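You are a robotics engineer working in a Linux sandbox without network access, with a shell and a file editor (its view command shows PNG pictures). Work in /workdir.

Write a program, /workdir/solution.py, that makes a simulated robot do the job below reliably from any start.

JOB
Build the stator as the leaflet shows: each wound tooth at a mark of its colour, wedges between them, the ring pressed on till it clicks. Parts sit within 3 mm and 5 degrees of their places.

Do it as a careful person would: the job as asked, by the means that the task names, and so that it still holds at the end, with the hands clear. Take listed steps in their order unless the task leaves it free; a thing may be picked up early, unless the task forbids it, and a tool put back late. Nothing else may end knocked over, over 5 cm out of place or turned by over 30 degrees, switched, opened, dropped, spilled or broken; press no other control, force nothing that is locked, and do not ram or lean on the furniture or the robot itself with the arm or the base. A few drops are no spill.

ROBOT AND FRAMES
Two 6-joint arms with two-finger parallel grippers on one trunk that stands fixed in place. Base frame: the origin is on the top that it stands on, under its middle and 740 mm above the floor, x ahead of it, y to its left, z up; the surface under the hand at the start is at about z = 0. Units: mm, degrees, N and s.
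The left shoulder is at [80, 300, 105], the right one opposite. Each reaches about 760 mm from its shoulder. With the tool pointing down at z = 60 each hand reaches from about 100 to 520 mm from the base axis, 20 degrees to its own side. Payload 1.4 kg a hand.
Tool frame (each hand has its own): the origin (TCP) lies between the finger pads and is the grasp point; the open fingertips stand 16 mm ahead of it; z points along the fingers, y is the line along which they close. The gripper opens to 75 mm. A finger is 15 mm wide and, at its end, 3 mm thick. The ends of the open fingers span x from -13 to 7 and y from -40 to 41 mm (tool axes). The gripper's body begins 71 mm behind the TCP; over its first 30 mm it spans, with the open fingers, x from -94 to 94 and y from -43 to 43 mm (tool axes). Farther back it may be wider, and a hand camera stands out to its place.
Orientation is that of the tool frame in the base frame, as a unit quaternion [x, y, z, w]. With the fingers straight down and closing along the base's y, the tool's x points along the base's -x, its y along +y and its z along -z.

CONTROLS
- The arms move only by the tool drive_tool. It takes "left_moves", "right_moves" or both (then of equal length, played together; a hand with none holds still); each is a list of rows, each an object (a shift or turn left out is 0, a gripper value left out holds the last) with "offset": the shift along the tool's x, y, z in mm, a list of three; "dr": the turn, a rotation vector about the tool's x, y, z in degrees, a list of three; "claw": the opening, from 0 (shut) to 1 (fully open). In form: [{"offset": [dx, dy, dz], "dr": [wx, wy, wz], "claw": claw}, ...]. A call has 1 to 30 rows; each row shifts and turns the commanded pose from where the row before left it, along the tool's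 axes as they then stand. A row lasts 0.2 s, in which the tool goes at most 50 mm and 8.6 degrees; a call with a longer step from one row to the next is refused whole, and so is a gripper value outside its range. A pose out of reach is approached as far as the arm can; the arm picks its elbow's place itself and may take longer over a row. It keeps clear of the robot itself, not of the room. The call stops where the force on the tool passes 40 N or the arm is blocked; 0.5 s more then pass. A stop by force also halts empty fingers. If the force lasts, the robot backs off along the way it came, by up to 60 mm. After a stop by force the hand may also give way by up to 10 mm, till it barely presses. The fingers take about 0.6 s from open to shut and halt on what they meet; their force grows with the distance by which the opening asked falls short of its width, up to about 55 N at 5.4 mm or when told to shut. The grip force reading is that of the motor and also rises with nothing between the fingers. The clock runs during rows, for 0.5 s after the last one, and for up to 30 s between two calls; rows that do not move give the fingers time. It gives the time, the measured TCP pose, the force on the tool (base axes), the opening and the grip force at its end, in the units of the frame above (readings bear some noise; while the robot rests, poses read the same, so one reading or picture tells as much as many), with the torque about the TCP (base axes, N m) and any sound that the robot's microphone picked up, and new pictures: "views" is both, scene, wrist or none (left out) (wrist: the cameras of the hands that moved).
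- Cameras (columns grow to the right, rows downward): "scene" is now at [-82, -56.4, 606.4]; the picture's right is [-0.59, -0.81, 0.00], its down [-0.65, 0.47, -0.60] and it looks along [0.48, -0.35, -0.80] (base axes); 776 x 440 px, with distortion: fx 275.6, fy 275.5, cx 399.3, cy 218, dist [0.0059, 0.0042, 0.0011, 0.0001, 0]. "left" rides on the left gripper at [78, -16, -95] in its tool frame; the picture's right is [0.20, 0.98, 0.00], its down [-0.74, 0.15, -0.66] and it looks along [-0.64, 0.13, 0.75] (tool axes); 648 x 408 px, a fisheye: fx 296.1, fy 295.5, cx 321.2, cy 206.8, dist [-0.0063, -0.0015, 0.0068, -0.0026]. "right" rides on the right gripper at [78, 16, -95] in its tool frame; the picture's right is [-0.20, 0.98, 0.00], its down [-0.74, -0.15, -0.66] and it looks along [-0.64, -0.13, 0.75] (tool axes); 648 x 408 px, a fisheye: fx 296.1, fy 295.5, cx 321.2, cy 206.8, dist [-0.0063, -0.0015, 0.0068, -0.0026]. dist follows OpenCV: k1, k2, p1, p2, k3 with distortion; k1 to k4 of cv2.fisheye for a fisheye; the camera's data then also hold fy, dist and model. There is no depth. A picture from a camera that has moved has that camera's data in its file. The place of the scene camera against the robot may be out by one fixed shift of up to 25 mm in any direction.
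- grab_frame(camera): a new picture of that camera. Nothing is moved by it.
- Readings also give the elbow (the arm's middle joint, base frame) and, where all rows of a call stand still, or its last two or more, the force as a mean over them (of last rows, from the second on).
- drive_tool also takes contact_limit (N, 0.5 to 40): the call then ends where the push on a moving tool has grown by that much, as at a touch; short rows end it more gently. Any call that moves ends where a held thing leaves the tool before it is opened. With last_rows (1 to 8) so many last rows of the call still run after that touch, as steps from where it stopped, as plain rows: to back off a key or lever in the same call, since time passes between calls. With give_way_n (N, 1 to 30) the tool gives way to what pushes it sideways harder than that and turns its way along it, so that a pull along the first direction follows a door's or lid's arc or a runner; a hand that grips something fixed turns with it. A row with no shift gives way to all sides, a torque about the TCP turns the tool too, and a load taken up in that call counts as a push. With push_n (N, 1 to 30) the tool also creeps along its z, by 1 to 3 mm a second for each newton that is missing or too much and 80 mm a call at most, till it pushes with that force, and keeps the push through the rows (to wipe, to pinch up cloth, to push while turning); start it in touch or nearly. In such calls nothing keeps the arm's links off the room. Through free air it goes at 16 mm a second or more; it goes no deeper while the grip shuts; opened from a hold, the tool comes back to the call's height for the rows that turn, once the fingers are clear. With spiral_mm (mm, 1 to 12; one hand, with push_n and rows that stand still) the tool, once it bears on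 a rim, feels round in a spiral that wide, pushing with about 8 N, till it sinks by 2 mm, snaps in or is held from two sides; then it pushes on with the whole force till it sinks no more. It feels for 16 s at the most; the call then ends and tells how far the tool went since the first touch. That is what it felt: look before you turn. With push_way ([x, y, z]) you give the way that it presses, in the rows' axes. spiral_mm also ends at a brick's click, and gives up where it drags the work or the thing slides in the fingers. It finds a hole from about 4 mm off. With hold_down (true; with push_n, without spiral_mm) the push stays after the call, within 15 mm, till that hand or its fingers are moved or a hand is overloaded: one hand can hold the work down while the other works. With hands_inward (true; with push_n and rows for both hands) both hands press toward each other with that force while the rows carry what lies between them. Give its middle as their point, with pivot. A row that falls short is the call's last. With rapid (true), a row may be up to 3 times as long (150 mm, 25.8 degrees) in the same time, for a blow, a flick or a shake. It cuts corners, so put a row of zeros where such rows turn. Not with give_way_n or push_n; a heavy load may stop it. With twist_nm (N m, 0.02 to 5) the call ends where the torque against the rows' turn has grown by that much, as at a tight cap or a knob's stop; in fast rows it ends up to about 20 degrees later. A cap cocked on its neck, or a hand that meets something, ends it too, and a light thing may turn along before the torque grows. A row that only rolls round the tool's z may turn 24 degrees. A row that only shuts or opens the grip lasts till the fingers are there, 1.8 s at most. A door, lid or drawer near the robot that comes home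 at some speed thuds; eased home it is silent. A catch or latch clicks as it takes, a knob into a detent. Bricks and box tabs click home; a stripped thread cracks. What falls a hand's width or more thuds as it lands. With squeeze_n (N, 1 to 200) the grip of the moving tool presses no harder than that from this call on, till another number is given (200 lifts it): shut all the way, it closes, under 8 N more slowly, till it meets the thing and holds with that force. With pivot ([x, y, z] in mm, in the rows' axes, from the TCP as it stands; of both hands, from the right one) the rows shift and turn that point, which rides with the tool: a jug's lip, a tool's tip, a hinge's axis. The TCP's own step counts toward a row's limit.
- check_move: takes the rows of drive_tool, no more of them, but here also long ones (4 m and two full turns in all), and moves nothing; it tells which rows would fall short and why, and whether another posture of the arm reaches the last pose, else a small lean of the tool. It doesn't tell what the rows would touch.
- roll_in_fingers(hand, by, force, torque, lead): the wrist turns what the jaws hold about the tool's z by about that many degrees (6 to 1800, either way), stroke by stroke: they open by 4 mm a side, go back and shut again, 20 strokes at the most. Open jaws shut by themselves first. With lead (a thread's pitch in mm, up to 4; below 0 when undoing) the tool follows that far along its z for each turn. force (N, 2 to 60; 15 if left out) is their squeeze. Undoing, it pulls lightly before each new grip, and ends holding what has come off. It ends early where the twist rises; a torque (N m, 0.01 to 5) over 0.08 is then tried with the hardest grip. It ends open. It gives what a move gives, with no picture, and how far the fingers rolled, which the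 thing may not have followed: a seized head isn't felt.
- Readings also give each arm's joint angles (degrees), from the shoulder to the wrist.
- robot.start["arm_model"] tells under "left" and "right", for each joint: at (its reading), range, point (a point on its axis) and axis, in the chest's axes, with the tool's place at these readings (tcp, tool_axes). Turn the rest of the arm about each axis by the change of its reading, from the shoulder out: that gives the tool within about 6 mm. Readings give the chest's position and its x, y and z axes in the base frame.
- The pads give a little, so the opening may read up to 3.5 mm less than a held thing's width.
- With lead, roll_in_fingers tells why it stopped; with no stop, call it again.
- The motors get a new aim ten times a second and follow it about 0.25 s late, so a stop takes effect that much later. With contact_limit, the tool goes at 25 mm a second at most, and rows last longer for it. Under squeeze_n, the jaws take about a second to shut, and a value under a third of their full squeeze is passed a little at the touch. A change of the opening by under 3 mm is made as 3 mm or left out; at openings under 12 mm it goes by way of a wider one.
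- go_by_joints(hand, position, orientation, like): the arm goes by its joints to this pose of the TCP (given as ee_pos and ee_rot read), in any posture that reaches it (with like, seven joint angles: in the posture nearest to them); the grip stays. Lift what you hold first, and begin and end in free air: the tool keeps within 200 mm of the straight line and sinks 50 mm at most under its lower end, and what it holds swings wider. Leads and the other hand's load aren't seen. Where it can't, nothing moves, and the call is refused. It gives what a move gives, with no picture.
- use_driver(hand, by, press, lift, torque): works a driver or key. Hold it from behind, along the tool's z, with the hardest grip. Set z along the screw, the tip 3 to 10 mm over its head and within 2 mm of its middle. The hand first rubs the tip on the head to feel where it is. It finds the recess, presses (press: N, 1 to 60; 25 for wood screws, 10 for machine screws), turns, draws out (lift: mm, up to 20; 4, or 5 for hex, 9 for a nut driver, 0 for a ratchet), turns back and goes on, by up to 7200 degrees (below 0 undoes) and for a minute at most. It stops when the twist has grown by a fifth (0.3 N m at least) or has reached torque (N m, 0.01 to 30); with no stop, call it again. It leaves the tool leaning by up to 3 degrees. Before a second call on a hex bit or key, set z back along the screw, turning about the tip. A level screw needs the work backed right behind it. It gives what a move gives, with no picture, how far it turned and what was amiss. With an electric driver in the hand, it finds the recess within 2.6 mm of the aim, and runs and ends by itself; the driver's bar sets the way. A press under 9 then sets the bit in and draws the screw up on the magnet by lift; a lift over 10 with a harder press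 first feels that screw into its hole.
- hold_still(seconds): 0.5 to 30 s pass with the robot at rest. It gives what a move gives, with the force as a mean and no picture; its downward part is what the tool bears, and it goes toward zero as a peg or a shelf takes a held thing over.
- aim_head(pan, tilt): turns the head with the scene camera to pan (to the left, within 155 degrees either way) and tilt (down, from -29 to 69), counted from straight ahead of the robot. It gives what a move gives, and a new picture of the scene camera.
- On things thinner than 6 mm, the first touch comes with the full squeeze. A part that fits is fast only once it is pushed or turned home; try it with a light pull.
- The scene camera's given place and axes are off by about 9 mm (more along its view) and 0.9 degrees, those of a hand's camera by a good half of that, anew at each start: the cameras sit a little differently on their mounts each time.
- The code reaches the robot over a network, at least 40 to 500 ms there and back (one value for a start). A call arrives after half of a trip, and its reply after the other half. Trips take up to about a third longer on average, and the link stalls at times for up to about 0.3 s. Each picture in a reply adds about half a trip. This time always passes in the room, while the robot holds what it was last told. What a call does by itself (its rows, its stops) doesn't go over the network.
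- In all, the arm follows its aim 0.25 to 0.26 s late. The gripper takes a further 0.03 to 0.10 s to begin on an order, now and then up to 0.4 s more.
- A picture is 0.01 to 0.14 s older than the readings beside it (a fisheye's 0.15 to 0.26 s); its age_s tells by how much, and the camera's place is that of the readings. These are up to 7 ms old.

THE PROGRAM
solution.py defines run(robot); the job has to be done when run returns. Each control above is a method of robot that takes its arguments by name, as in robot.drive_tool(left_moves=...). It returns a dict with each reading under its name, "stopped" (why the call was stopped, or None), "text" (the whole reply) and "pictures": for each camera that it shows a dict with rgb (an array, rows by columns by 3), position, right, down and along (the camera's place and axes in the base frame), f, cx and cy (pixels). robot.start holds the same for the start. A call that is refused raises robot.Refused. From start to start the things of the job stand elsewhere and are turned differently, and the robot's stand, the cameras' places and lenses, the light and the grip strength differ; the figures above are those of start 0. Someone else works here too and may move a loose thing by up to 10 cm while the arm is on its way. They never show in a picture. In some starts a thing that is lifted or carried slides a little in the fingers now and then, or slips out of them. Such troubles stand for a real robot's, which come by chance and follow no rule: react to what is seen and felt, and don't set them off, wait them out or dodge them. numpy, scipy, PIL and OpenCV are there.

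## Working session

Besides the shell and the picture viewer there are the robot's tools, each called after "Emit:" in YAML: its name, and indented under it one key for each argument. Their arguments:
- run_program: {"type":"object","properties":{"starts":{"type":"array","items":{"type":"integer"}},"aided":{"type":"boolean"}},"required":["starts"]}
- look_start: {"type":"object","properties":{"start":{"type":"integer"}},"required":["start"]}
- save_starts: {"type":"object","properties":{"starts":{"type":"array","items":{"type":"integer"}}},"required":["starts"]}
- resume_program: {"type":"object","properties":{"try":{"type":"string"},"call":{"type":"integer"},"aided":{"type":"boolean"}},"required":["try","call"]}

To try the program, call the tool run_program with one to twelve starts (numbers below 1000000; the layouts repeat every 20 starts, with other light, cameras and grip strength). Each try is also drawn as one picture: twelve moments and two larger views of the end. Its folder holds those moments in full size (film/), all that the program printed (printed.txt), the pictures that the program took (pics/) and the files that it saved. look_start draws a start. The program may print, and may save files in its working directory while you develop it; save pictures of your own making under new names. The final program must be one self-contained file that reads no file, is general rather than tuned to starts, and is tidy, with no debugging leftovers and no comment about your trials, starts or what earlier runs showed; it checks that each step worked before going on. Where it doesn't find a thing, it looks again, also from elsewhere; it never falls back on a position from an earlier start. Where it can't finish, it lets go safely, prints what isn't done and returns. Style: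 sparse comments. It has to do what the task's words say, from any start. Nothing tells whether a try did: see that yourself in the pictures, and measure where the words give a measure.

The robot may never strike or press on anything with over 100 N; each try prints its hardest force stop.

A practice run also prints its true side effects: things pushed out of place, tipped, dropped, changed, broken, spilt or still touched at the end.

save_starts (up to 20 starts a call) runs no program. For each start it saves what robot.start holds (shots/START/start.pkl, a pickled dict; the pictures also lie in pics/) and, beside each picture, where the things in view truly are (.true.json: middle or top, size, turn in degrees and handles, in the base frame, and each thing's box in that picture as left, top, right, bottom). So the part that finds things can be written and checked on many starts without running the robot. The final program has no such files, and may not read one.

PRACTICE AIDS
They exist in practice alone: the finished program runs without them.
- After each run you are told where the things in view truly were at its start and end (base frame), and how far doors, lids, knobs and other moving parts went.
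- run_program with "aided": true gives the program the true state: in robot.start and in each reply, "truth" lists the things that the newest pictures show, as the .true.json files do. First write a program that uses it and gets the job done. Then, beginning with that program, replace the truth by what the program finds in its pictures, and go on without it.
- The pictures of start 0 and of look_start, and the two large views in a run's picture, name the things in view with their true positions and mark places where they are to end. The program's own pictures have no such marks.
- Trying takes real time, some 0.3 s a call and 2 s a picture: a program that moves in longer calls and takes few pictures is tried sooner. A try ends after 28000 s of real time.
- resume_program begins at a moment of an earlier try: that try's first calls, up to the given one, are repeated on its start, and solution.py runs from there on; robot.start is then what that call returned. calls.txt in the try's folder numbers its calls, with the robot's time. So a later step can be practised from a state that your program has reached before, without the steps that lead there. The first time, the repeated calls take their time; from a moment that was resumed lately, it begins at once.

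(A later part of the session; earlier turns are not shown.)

```bash
cd /workdir; ls; wc -l src/*; ls runs | tail -20
```

```text
a.png
dev
pics
runs
shots
solution.py
src
start0
  117 src/a_geom.py
  162 src/b_shapes.py
  168 src/c_vision.py
  303 src/d_arm.py
  139 src/e_find.py
  125 src/f_plan.py
  618 src/g_job.py
 1632 total
032_start45
032_start49
032_start50
032_start51
032_start54
033_start40
033_start45
033_start54
034_start51
035_start40
036_start40
037_start61
037_start63
037_start64
037_start69
037_start70
037_start71
038_start63
039_start61
039_start63
```

```bash
cd /workdir; cat src/g_job.py
```

```text
# ---------------------------------------------------------------- the job

def empty(seats):
    return [seat for seat in seats if not seat.filled]


class Job:
    def __init__(self, robot):
        self.robot, self.arms = robot, [Arm(robot, 'left'), Arm(robot, 'right')]
        self.frame, self.known = None, []
        self.mat = self.free = self.lost = None
        self.rack = self.heading = None
        self.votes = 0  # the evidence that the thick edges in the rack point along its heading
        self.loose, self.pockets, self.setbacks = [], list(POCKETS), []
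        self.steps = [[Seat(kind, turn('z', 40 * k) @ shift(58.2, 0, 8)) for k in range(first, 9, 3)]
                      for first, kind in enumerate(TEETH)]
        self.steps.append([Seat(WEDGES, turn('z', 20 + 40 * k) @ shift(57.4, 0, 8)) for k in range(9)])
        self.steps.append([Seat(RINGS, shift(z=55.5))])

    # ------------------------------------------------------------ what is where

    @property
    def housing(self):
        return self.frame.housing()

    @property
    def clicked(self):
        return self.steps[-1][0].filled and any('snap' in arm.heard for arm in self.arms)

    def stator(self, housing=None, skip=None):
        housing = self.housing if housing is None else housing
        return [(seat.kind.shape, housing @ seat.pose) for step in self.steps for seat in step
                if seat.filled and seat is not skip]

    def fixed(self):
        return [(HOUSING, self.housing)] + self.stator()

    def bodies(self, skip=None):
        rack = [] if self.rack is None else [(RACK, self.rack)]
        return self.fixed() + rack + [(part.kind.shape, part.pose) for part in self.loose if part is not skip]

    def place_rack(self, M):
        if M is not None:
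            self.loose += [Part(WEDGES, None, pocket) for pocket in self.pockets]
            self.move_rack(M if self.heading is None or M[:3, 0] @ self.heading > 0 else M @ turn('z', 180))

    def move_rack(self, M):
        self.rack, self.heading = M, M[:3, 0]
        for part in self.loose:
            if part.pocket is not None:
                part.pose = M @ part.pocket @ turn('z', 180 * (self.votes < 0))

    def scene(self):
        picture = self.robot.grab_frame(camera='scene')['pictures']['scene']
        return View(picture, camera_pose(picture))

    def prepare(self):
        for arm in self.arms:
            arm.learn_mount()
            arm.park()
        fit = find_housing(self.scene())
        if fit.score < 0.3:
            raise Trouble('the housing is not in sight')
        self.frame = Frame(self.arms, fit.pose)
        self.acquaint(min(self.arms, key=lambda arm: np.linalg.norm(arm.base - fit.pose[:3, 3])))

    def viewpoint(self, arm, point, roll=0, distance=130):
        """A pose from which the hand's camera sees a point."""
        point = np.array(point, float)
        for back in range(distance, 500, 30):
            M = shift(*point) @ turn('z', bearing(point - arm.base) + roll) @ DOWN @ shift(z=-back)
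            M = arm.leaning(M, 60, point)
            if M is not None and M[2, 3] > CLEAR + 35 and not crowding(arm, M):
                return M
        raise Trouble('a place is out of sight')

    def acquaint(self, arm):
        """Learns an arm's joint offsets from how it sees the housing."""
        self.known.append(arm)
        self.use(arm)
        for roll in (-70, 0, 70):
            arm.travel(self.viewpoint(arm, apply(self.housing, (0, 0, 40)), roll, 150), 75)
            view = arm.look()
            fit = find_housing(view, self.stator())
            if fit.score > 0.4:
                self.frame.learn(arm, view, fit)

    def use(self, arm):
        for other in self.arms:
            if other is not arm:
                other.park()
        if arm not in self.known:
            self.acquaint(arm)
        return arm

    def parts(self, kind):
        return [part for part in self.loose if part.kind is kind]

    def failures(self, part):
        return sum(np.linalg.norm(part.middle - spot) < 25 for spot in self.setbacks)

    def missing(self):
        """The kinds of which fewer parts are known than are needed."""
        return [step[0].kind for step in self.steps if len(empty(step)) > len(self.parts(step[0].kind))]

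    def notice(self, view, kinds, region):
        """Takes over the loose parts that a picture shows in a region of the ground."""
        region, others = region & self.mat & ~disc(self.housing[:2, 3], 95), self.fixed()
        if WEDGES in kinds and self.rack is None and self.pockets:
            self.place_rack(find_rack(view, self.pockets, region, others))
        racked = [part for part in self.loose if part.pocket is not None]
        if self.rack is not None:
            others += [(RACK, self.rack)] + [(WEDGE, part.pose) for part in racked]
        for part in find_loose(view, [kind for kind in kinds if kind is not WEDGES or WEDGES in self.missing()], region, others):
            self.loose = [other for other in self.loose if other in racked or not part.overlaps(other)] + [part]

    def survey(self, kind):
        """Finds the loose parts anew, at least one of the given kind."""
        for arm in self.arms:
            arm.park()
        view = self.scene()
        fit = find_housing(view, self.stator())
        if fit.score > 0.25:
            view.camera = shift(*self.housing[:3, 3] - fit.pose[:3, 3]) @ view.camera
        self.mat, self.free = find_mat(view), view.overhead(GROUND, 0, view.maps[MAT]) > 0.3
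        self.loose, self.rack = [], None if self.pockets else self.rack
        self.notice(view, self.missing(), self.mat)
        note('survey', self, view)
        self.search(kind)

    def search(self, kind):
        """Looks over the mat with the hands' cameras."""
        teeth = [part.middle for part in self.loose if part.kind in TEETH]
        hint = self.lost if self.lost is not None else np.mean(teeth + [self.housing[:3, 3]], 0)
        lookouts = [(arm.base + apply(turn('z', yaw + roll / 4.5), (300, 0, 0)), arm, np.r_[yaw, LOOKOUT, roll])
                    for arm in self.arms for yaw in (-55, -18, 18, 55) for roll in (-90, 90)]
        for spot, arm, q in sorted(lookouts, key=lambda each: np.linalg.norm(each[0] - hint)):
            if all(self.failures(part) > 1 for part in self.parts(kind)) and self.mat[disc(spot, 120)].any():
                self.use(arm).withdraw(q)
                view = arm.look()
                self.notice(view, self.missing(), disc(view.camera[:2, 3], 450))
                note('search', self, view)

    def inspect(self, arm, part):
        """Brings the poses of a part and of its neighbours up to date from the hand's camera."""
        view, spot = arm.look(), part.middle
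        if part.pocket is not None:
            return self.inspect_rack(view, part)
        worth, M = locate(view, part.kind, spot, 35, self.bodies(part))
        note('inspect', view, part, worth, M)
        self.loose.remove(part)
        self.notice(view, {part.kind, *[step[0].kind for step in self.steps[:3] if empty(step)]}, disc(spot, 140))
        if worth < 0.25:
            found = [other for other in self.parts(part.kind) if other.pocket is None and np.linalg.norm(other.middle - spot) < 140]
            if not found:
                raise Trouble(f'the {part.kind.name} is not where it was')
            M = min(found, key=lambda other: np.linalg.norm(other.middle - spot)).pose
        part.pose = M
        self.loose = [other for other in self.loose if other.pocket is not None or not part.overlaps(other)] + [part]

    def inspect_rack(self, view, part):
        shapes, others = [rack_shape(self.pockets, yaw) for yaw in (0, 180)], self.fixed()
        guess = match(view, shapes[0], [self.rack @ turn('z', yaw) for yaw in (0, -6, 6)], 40, others)[0][1]
        fits = [Fit([(view, shape)], guess, (10, 10, 4, 1, 1, 5), others) for shape in shapes]
        if max(fit.score for fit in fits) < 0.35:
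            raise Trouble('the rack is not where it was')
        self.votes += fits[0].score - fits[1].score
        self.move_rack(fits[int(self.votes < 0)].pose)
        fit = Fit([(view, WEDGE)], part.pose, (2, 2, 1, 1, 1, 3), self.bodies(part), (5, 3, 2))
        note('rack', view, part, fit, fits, shapes[int(self.votes < 0)], self)
        part.pose = fit.pose

    # ------------------------------------------------------------ choosing

    def direct(self, part, seats):
        """For each seat, the cost of bringing the part there with one plain pick."""
        costs = np.full(len(seats), 40.0)
        for pick, (k, seat) in itertools.product(picks(self.arms, part, self.bodies(part), True), enumerate(seats)):
            if pick.cost < costs[k]:
                cost = pick.cost + pick.arm.parked + placing(pick.arm, part.kind, pick.hold, self.housing @ seat.pose)[0]
                costs[k] = min(costs[k], cost)
        return costs

    def choose(self, seats):
        """The next part and its seat, such that the other parts find seats too."""
        parts = self.parts(seats[0].kind)
        if not parts:
            raise Trouble(f'no {seats[0].kind.name} in sight')
        costs = np.array([self.direct(part, seats) + 25 * self.failures(part) for part in parts])
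        i, j = min(zip(*linear_sum_assignment(costs)), key=lambda pair: costs[pair])
        return parts[i], seats[j]

    def spots(self, part):
        """Free places on the mat to put a part down, those between the arms first."""
        gap = cv2.distanceTransform(np.uint8(cv2.medianBlur(np.uint8(self.free), 5)), cv2.DIST_L2, 5) * CELL
        for shape, M in self.bodies(part):
            distance = np.linalg.norm(GROUND - apply(M, shape.middle)[:2], axis=2)
            gap = np.minimum(gap, distance - 0.8 * shape.radius)
        reach = np.array([np.linalg.norm(GROUND - arm.base[:2], axis=2) for arm in self.arms])
        merit = np.minimum(gap, 75) - np.maximum(reach.max(0) - 420, 0) / 12 + 100
        merit *= (gap > 0.8 * part.kind.shape.radius + 10) & (reach.min(0) > 190) & (reach.min(0) < 430)
        return list(itertools.islice(peaks(merit * (GROUND[..., 0] > 100) * ~disc(POLE, 150 + part.kind.shape.radius), 1, 60), 12))

    def stands(self, part, arm, hold):
        """Poses on the mat in which the arm can leave a part, each with its cost."""
        obstacles = self.bodies(part)
        rests = [np.eye(4)] if abs(hold[2, 2]) > 0.4 else part.kind.rests
        for spot, rest, twin, yaw in itertools.product(self.spots(part), rests, part.kind.twins[:2], range(0, 360, 30)):
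            there = shift(*spot) @ turn('z', yaw) @ rest
            tool = there @ inv(hold @ twin)
            q = arm.solve(tool) if tool[2, 2] < (-0.4 if tilt(rest) < 1 else -0.9) else None
            if q is not None and not crowding(arm, tool) and np.linalg.norm(tool[:2, 3] - POLE) > 190:
                points = apply(tool, hand_points(55))
                if points[:, 2].min() > 3 and room(points, obstacles) > 8:
                    yield strain(q), there, hold @ twin

    def stopover(self, part, pick, seats):
        """Where to put the part down so that it can be taken anew for a seat, and the cost of that."""
        best = np.inf, None
        for cost, there, hold in itertools.islice(self.stands(part, pick.arm, pick.hold), 60):
            cost += self.direct(Part(part.kind, there), seats).min()
            if cost < best[0]:
                best = cost, (there, hold)
            if cost < 5:
                break
        return best

    def plan(self, part, seat, seats, last=None, margin=14):
        """A pick, like the last one if that will do, and where it leads: a seat, or a pose on the table."""
        relay = RELAY * (2 if part.kind is WEDGES else 1)
        queue = [(pick.cost + (pick.arm.parked if last is None else 15 * (not pick.like(last)) + 10 * (pick.arm is not last.arm)),
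                  k, pick, None, None) for k, pick in enumerate(picks(self.arms, part, self.bodies(part)))]
        heapq.heapify(queue)
        while queue:
            total, k, pick, cost, goal = heapq.heappop(queue)
            if cost is None:
                costs = [placing(pick.arm, part.kind, pick.hold, self.housing @ each.pose)[0] + 8 * (each is not seat)
                         if pick.final else np.inf for each in seats]
                detour = relay * (1 if abs(pick.hold[2, 2]) > 0.4 else 2)
                heapq.heappush(queue, (total + min(*costs, detour), k, pick, min(costs), seats[np.argmin(costs)]))
            elif self.feasible(part, pick, min(4, margin) if pick.like(last) else margin):
                if cost > relay:
                    then, there = self.stopover(part, pick, seats)
                    if then + relay < cost:
                        return pick, there
                if cost < np.inf:
                    return pick, goal
        if margin > 0:
            return self.plan(part, seat, seats, last, margin - 7)
        raise Trouble(f'no way to bring a {part.kind.name} to its place')

    def feasible(self, part, pick, margin):
        """Whether the arm reaches all the way and keeps a margin from the robot's own body."""
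        arm = pick.arm
        away = np.r_[min((pick.tool[:2, 3] - spot[:2] for spot in (POLE, *BASE.values())), key=np.linalg.norm), 0]
        cramped = np.linalg.norm(away) < 150 and part.pocket is None
        try:
            ready = self.ready(pick)
            pick.way_out = way_out(pick, part, unit(away) * cramped, self.bodies(part))
            path = arm.line(ready, pick.tool) + pick.way_out
            arm.route(ready)
        except Trouble:
            return False
        if np.linalg.norm(away) > 230:
            return True
        self.use(arm)
        nearer = [inverse(arm.hand, shift(*-unit(away) * margin) @ arm.pose_at(q)) for q in path]
        return arm.possible(arm.route(ready) + path + list(np.clip(nearer, LOWEST, HIGHEST - 2)))

    # ------------------------------------------------------------ handling

    @staticmethod
    def ready(pick):
        back = (CLEAR - 5 - apply(pick.tool, (0, 0, 16))[2]) / -pick.tool[2, 2]
        return pick.arm.pose_at(pick.arm.joints(pick.tool @ shift(z=-back), apply(pick.tool, (0, 0, 16 - back))))

    def take(self, part, seat, seats):
        pick = None
        for looks in range(6):
            pick, goal = self.plan(part, seat, seats, pick)
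            arm, ready = pick.arm, self.ready(pick)
            note('plan', part, pick, goal, self)
            if looks and np.linalg.norm(arm.pose[:3, 3] - ready[:3, 3]) < 8 + 4 * looks and twist(arm.pose, ready) < 12:
                break
            self.use(arm).travel(ready, pick.opening)
            self.inspect(arm, part)
        else:
            raise Trouble(f'the {part.kind.name} cannot be made out')
        over = pick.tool @ shift(z=-(part.kind.shape.corners @ part.pose[2, :3]).max() - part.pose[2, 3] + pick.tool[2, 3] - 24)
        over = arm.pose_at(arm.joints(over, apply(over, (0, 0, 16))))
        arm.slide(over, opening=pick.opening)
        arm.settle(over, (0, 0, 16), 2.0, 5)
        arm.slide(pick.tool, 15)
        arm.settle(pick.tool, (0, 0, 10), 2.0, 2.5)
        arm.grip(0)
        note('grip', arm, pick)
        if abs(arm.width - pick.width) > 5:
            arm.grip(pick.opening)
            raise Trouble(f'the {part.kind.name} was not gripped')
        self.loose.remove(part)
        self.pockets = [each.pocket for each in self.loose if each.pocket is not None] if part.pocket is not None else self.pockets
        arm.held, arm.hold, arm.span = part, pick.hold, arm.width
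        arm.move(pick.way_out)
        arm.rise()
        return arm, goal

    def measure(self, arm, view):
        """Finds out how the part lies in the fingers."""
        sights, others = [(view, arm.held.kind.shape)], self.fixed()
        fit = Fit(sights, arm.pose @ arm.hold, (3, 3, 4, 3, 3, 3), others)
        if arm.held.kind is WEDGES:
            other = Fit(sights, arm.pose @ arm.hold @ turn('z', 180), (3, 3, 4, 3, 3, 3), others)
            note('ways', fit.score, other.score)
            fit = other if other.score > fit.score + 0.1 else fit
        if fit.score < (0.4 if arm.held.kind is RINGS else 0.55):
            slides = [shift(x, 0, z + 10) @ turn('y', angle) @ shift(z=-10)
                      for x, z, angle in itertools.product((0, -6, 6), (0, 6, 12), (0, -12, 12))]
            fit = max([fit] + [Fit(sights, arm.pose @ slide @ arm.hold, (3, 3, 4, 6, 6, 6), others, (6, 3, 2))
                               for slide in slides], key=lambda each: each.count)
        note('held', view, arm, fit, self)
        if fit.score > 0.3:
            arm.hold = inv(arm.pose) @ fit.pose
        return fit.score > 0.3

    def sight(self, arm):
        """Measures the held part and the housing in one picture; returns the housing's pose as the arm sees it."""
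        view = arm.look()
        if not self.measure(arm, view):
            raise Trouble(f'the {arm.held.kind.name} cannot be made out in the fingers')
        others = self.stator() + [(arm.held.kind.shape, arm.pose @ arm.hold)]
        fit = Fit([(view, HOUSING)], self.housing, (5, 5, 5, 0.7, 0.7, 0.7), others)
        note('sight', view, arm, fit, self)
        return fit.pose if fit.score > 0.4 else self.housing

    def insert(self, arm, seat):
        arm.hold = placing(arm, seat.kind, arm.hold, self.housing @ seat.pose)[1]
        entry = Entry(self, arm, seat)
        for each in self.arms:
            each.heard = ''
        arm.travel(entry.aim(entry.top))
        for _ in range(3):
            entry.sight()
            if {WEDGES: entry.wedge, RINGS: entry.ring}.get(seat.kind, entry.tooth)():
                break
            entry.slide(entry.top, 0, 15)
        else:
            raise Trouble(f'the {seat.kind.name} does not go in')
        self.release(arm, 6 if seat.kind is RINGS else 9)
        seat.filled = True
        if seat.kind is RINGS:
            return
        for _ in range(4):
            entry.housing, error = self.confirm(arm, seat)
            outward = apply(error, WEDGE.middle)[0]
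            if seat.kind is not WEDGES or abs(outward) < 1.7:
                return
            entry.recentre(outward)

    def release(self, arm, wider):
        arm.held = None
        arm.grip(arm.width + wider)
        arm.slide(arm.pose @ shift(z=-25), pivot=TIP)
        arm.rise()

    def examine(self, arm, seat):
        """The housing's pose as the arm sees it, and the pose of the seat's part against its place."""
        view = arm.look()
        housing = Fit([(view, HOUSING)], self.housing, (5, 5, 5, 0.7, 0.7, 0.7), self.stator())
        if housing.score > 0.5:
            self.frame.learn(arm, view, housing)
        place = housing.pose if housing.score > 0.4 else self.housing
        others = [(HOUSING, place)] + self.stator(place, seat)
        fits = [Fit([(view, seat.kind.shape)], place @ shift(z=up) @ seat.pose, (1.5, 1.5, 5, 1.5, 1.5, 3), others, (5, 3, 2))
                for up in range(0, 57, 8)]
        fit = max(fits, key=lambda each: each.score)
        if seat.kind is WEDGES:
            standing = Fit([(view, WEDGE)], place @ seat.pose, (4, 1.5, 0.3, 0.3, 0.3, 3), others, (5, 3, 2))
            fit = standing if standing.score > fit.score - 0.2 else fit
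        note('confirm', view, housing, fits, fit, seat, self)
        return place, inv(place @ seat.pose) @ fit.pose if fit.score > 0.3 else None

    def confirm(self, arm, seat):
        """Sees that a part has gone home, and pushes it down if it has not."""
        for _ in range(4):
            housing, error = self.examine(arm, seat)
            if error is None:
                arm.travel(self.viewpoint(arm, apply(self.housing @ seat.pose, seat.kind.crown), 0, 70))
                housing, error = self.examine(arm, seat)
            if error is None:
                seat.filled = False
                raise Trouble(f'the {seat.kind.name} is not in its place')
            height = apply(error, seat.kind.crown)[2] - seat.kind.crown[2]
            if height < 2.5:
                return housing, error
            self.push_down(arm, housing @ seat.pose @ error, seat.kind.crown, height)
        raise Trouble(f'the {seat.kind.name} does not go home')

    def push_down(self, arm, M, crown, height):
        spot = shift(*apply(M, crown)) @ turn('z', bearing(M[:, 0]))
        ways = fingering(arm, [spot @ turn('z', yaw) for yaw in range(0, 360, 45)])
        if not ways:
            raise Trouble('a part is out of reach')
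        tool = ways[0][1]
        arm.grip(0)
        arm.slide(shift(z=max(0, spot[2, 3] + 12 - arm.lowest(arm.pose)[2])) @ arm.pose, pivot=TIP)
        arm.slide(shift(z=20) @ tool, pivot=TIP)
        arm.slide(shift(z=5) @ tool, 10, TIP)
        arm.settle(shift(z=5) @ tool, TIP, 1.5)
        home = arm.joints(shift(z=-height) @ tool)
        for force in (0, 10, 0):
            press([arm], [home], force)
            note('pushed', height, (apply(tool, TIP) - apply(arm.pose, TIP)), arm.reply[arm.hand + '_ft_force'])
        arm.rise()
        arm.grip(50)

    def find_ring(self, arm):
        """The housing's pose as the arm sees it, and the ring's pose on it."""
        view, seat = arm.look(), self.steps[-1][0]
        housing = Fit([(view, HOUSING)], self.housing, (5, 5, 5, 0.7, 0.7, 0.7), self.stator())
        place = housing.pose if housing.score > 0.4 else self.housing
        others = [(HOUSING, place)] + self.stator(place, seat)
        ring = Fit([(view, RING)], place @ seat.pose, (4, 4, 3, 2, 2, 0.1), others)
        note('ring', view, housing, ring, seat, self)
        return place, ring.pose if ring.score > 0.3 else None

    def press_ring(self, attempt):
        """Presses with both hands at opposite points, since one alone only tips the ring."""
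        for arm in self.arms:
            if arm not in self.known:
                self.use(arm)
        for arm in self.arms:
            arm.park()
        ring, postures = self.housing @ self.steps[-1][0].pose, []
        choices = stances(self.arms, ring)
        for arm, tool in zip(self.arms, choices[attempt % len(choices)]):
            arm.travel(shift(z=20) @ tool, 40)
            place, seen = self.find_ring(arm)
            seen = place @ self.steps[-1][0].pose if seen is None else seen
            tool = shift(*apply(seen @ inv(ring) @ tool, TIP) - apply(tool, TIP)) @ tool
            arm.grip(0)
            arm.slide(shift(z=6) @ tool, 10, TIP)
            arm.settle(shift(z=5) @ tool, TIP, 1.5)
            postures.append(arm.joints(tool))
            note('stance', arm.hand, tilt(arm.pose @ DOWN), arm.q, apply(inv(seen) @ arm.pose, TIP))
        for force in (1, 4, 8, 12, 16, 20):
            reply = press(self.arms, postures, force)
            note('press', force, *[np.r_[apply(arm.pose, TIP) - apply(arm.pose_at(q), TIP), reply[arm.hand + '_ft_force']] for arm, q in zip(self.arms, postures)], reply.get('heard'))
            if self.clicked or reply['stopped']:
                break
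        if not reply['stopped']:
            press(self.arms, postures, 0)
        for arm in self.arms:
            arm.rise()
        for arm in self.arms[::-1]:
            arm.park()

    def put_down(self, arm, M, hold):
        part, arm.hold = arm.held, hold
        arm.travel(arm.pose_at(arm.joints(shift(z=40) @ M @ inv(arm.hold))))
        self.measure(arm, arm.look())
        arm.slide(shift(z=6) @ M @ inv(arm.hold), 15)
        arm.slide(shift(z=-5) @ M @ inv(arm.hold), 5)
        part.pose, part.pocket = M, None
        self.loose.append(part)
        self.release(arm, 16)

    def let_go(self):
        """Leaves whatever a hand holds on the mat."""
        for arm in self.arms:
            try:
                if arm.held:
                    for _, there, hold in itertools.islice(self.stands(arm.held, arm, arm.hold), 1):
                        self.put_down(arm, there, hold)
                if arm.held:
                    spot = np.r_[self.spots(arm.held)[0], 5]
                    M = shift(*spot - arm.lowest(arm.pose)) @ arm.pose
                    arm.travel(M)
            except Trouble as trouble:
                note('trouble', trouble, self)
            if arm.held:
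                self.release(arm, 16)

    def fill(self, step):
        for _ in range(3 * len(step) + 5):
            seats = empty(step)
            if not seats:
                return
            try:
                if not self.parts(seats[0].kind):
                    self.survey(seats[0].kind)
                part, seat = self.choose(seats)
                self.setbacks.append(part.middle)
                arm, goal = self.take(part, seat, seats)
                self.setbacks.pop()
                if isinstance(goal, Seat):
                    self.insert(arm, goal)
                else:
                    self.put_down(arm, *goal)
            except Trouble as trouble:
                note('trouble', trouble, self)
                self.lost = next((arm.pose[:3, 3] for arm in self.arms if not arm.parked), None)
                self.let_go()
                self.loose = []
        raise Trouble(f'not every {step[0].kind.name} is in place')

    def build(self):
        self.prepare()
        for step in self.steps:
            self.fill(step)
        for attempt in range(3):
            if not self.clicked:
                self.press_ring(attempt)
        if not self.clicked:
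            raise Trouble('the ring has not clicked')


class Entry:
    """Brings a held part into its seat. Heights are those of the part's nose."""

    def __init__(self, job, arm, seat):
        self.job, self.arm, self.seat, self.kind, self.housing = job, arm, seat, seat.kind, job.housing
        self.top, self.bottom = CLEAR - 4 + self.kind.nose[2], apply(seat.pose, self.kind.nose)[2]

    def sight(self):
        self.housing = self.job.sight(self.arm)

    def aim(self, height, outward=0.0):
        goal = self.housing @ self.seat.pose @ shift(outward, 0, height - self.bottom)
        return self.arm.pose_at(self.arm.joints(goal @ inv(self.arm.hold), apply(goal, self.kind.nose)))

    def slide(self, height, outward, speed):
        self.arm.slide(self.aim(height, outward), speed, apply(self.arm.hold, self.kind.nose))

    def settle(self, height, outward, within, up=3.0):
        return self.arm.settle(self.aim(height, outward), apply(self.arm.hold, self.kind.nose), within, up)

    def depth(self):
        note('down', self)
        return self.kind.mouth - apply(inv(self.housing) @ self.arm.pose @ self.arm.hold, self.kind.nose)[2]

    def deepest(self):
        """How low the nose can go before the fingers meet the stator."""
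        fingers = apply(inv(self.arm.hold), hand_points(self.arm.width)[:200])[:, 2].min()
        return max(self.kind.mouth + 2 + self.kind.nose[2] - fingers, self.bottom)

    def feel(self):
        self.arm.drive(still(3), push_n=8, spiral_mm=4, push_way=(-self.arm.pose[2, :3]).tolist())
        self.arm.lag = np.zeros(6)

    def tooth(self):
        self.settle(self.top - 6, -1.5, 1.5, 5)
        self.slide(RIM + 8, 0.5, 15)
        if not self.settle(RIM + 7, 0.5, 1.5):
            return False
        self.sight()
        self.settle(RIM + 7, 0, 0.8, 4)
        self.slide(self.deepest(), 0, 6)
        if self.depth() < 7:
            self.feel()
        return self.depth() > 7

    def wedge(self):
        """The thin edge is lowered outside the teeth and slid in between them, which parts them."""
        self.slide(84, 16, 15)
        self.settle(83, 16, 1.5)
        self.sight()
        self.settle(83, 16, 1.2, 4)
        self.slide(66.5, 16, 8)
        self.settle(66.5, 16, 3, 1.5)
        self.slide(66.5, -1, 6)
        if self.depth() < 3 and self.arm.bears():
            return False
        self.slide(54, 0, 6)
        if self.depth() < 17:
            return False
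        self.slide(self.deepest(), 0, 10)
        return self.depth() > 17

    def recentre(self, outward):
        """Takes a standing wedge by its top and moves it to the middle of its slot."""
        arm, low = self.arm, self.deepest()
        arm.slide(self.aim(low + 16, outward), opening=arm.span + 12)
        self.settle(low + 14, outward, 1.5)
        self.slide(low, outward, 6)
        self.settle(low - 0.5, outward, 2, 1.2)
        arm.grip(0)
        note('regrip', arm.width, self.depth())
        gripped = inv(self.housing @ self.seat.pose) @ arm.pose @ arm.hold
        height, goal = self.bottom + gripped[2, 3], gripped[0, 3] - 0.8 * outward
        self.slide(height + 3, goal, 6)
        self.settle(height + 2, goal, 0.7, 1.5)
        note('regrip', arm.width, self.depth())
        self.job.release(arm, 9)

    def ring(self):
        self.settle(self.top - 5, 0, 1.0)
        self.sight()
        self.slide(71, 0, 10)
        self.sight()
        if not self.settle(69, 0, 0.8):
            return False
        self.slide(56, 0, 6)
        if self.depth() < 2:
            self.feel()
        return self.depth() > 2


def run(robot):
    job = Job(robot)
    try:
        job.build()
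    except Trouble as trouble:
        print('Not done:', trouble)
    note('end', job)
    for arm in job.arms:
        arm.park()
```

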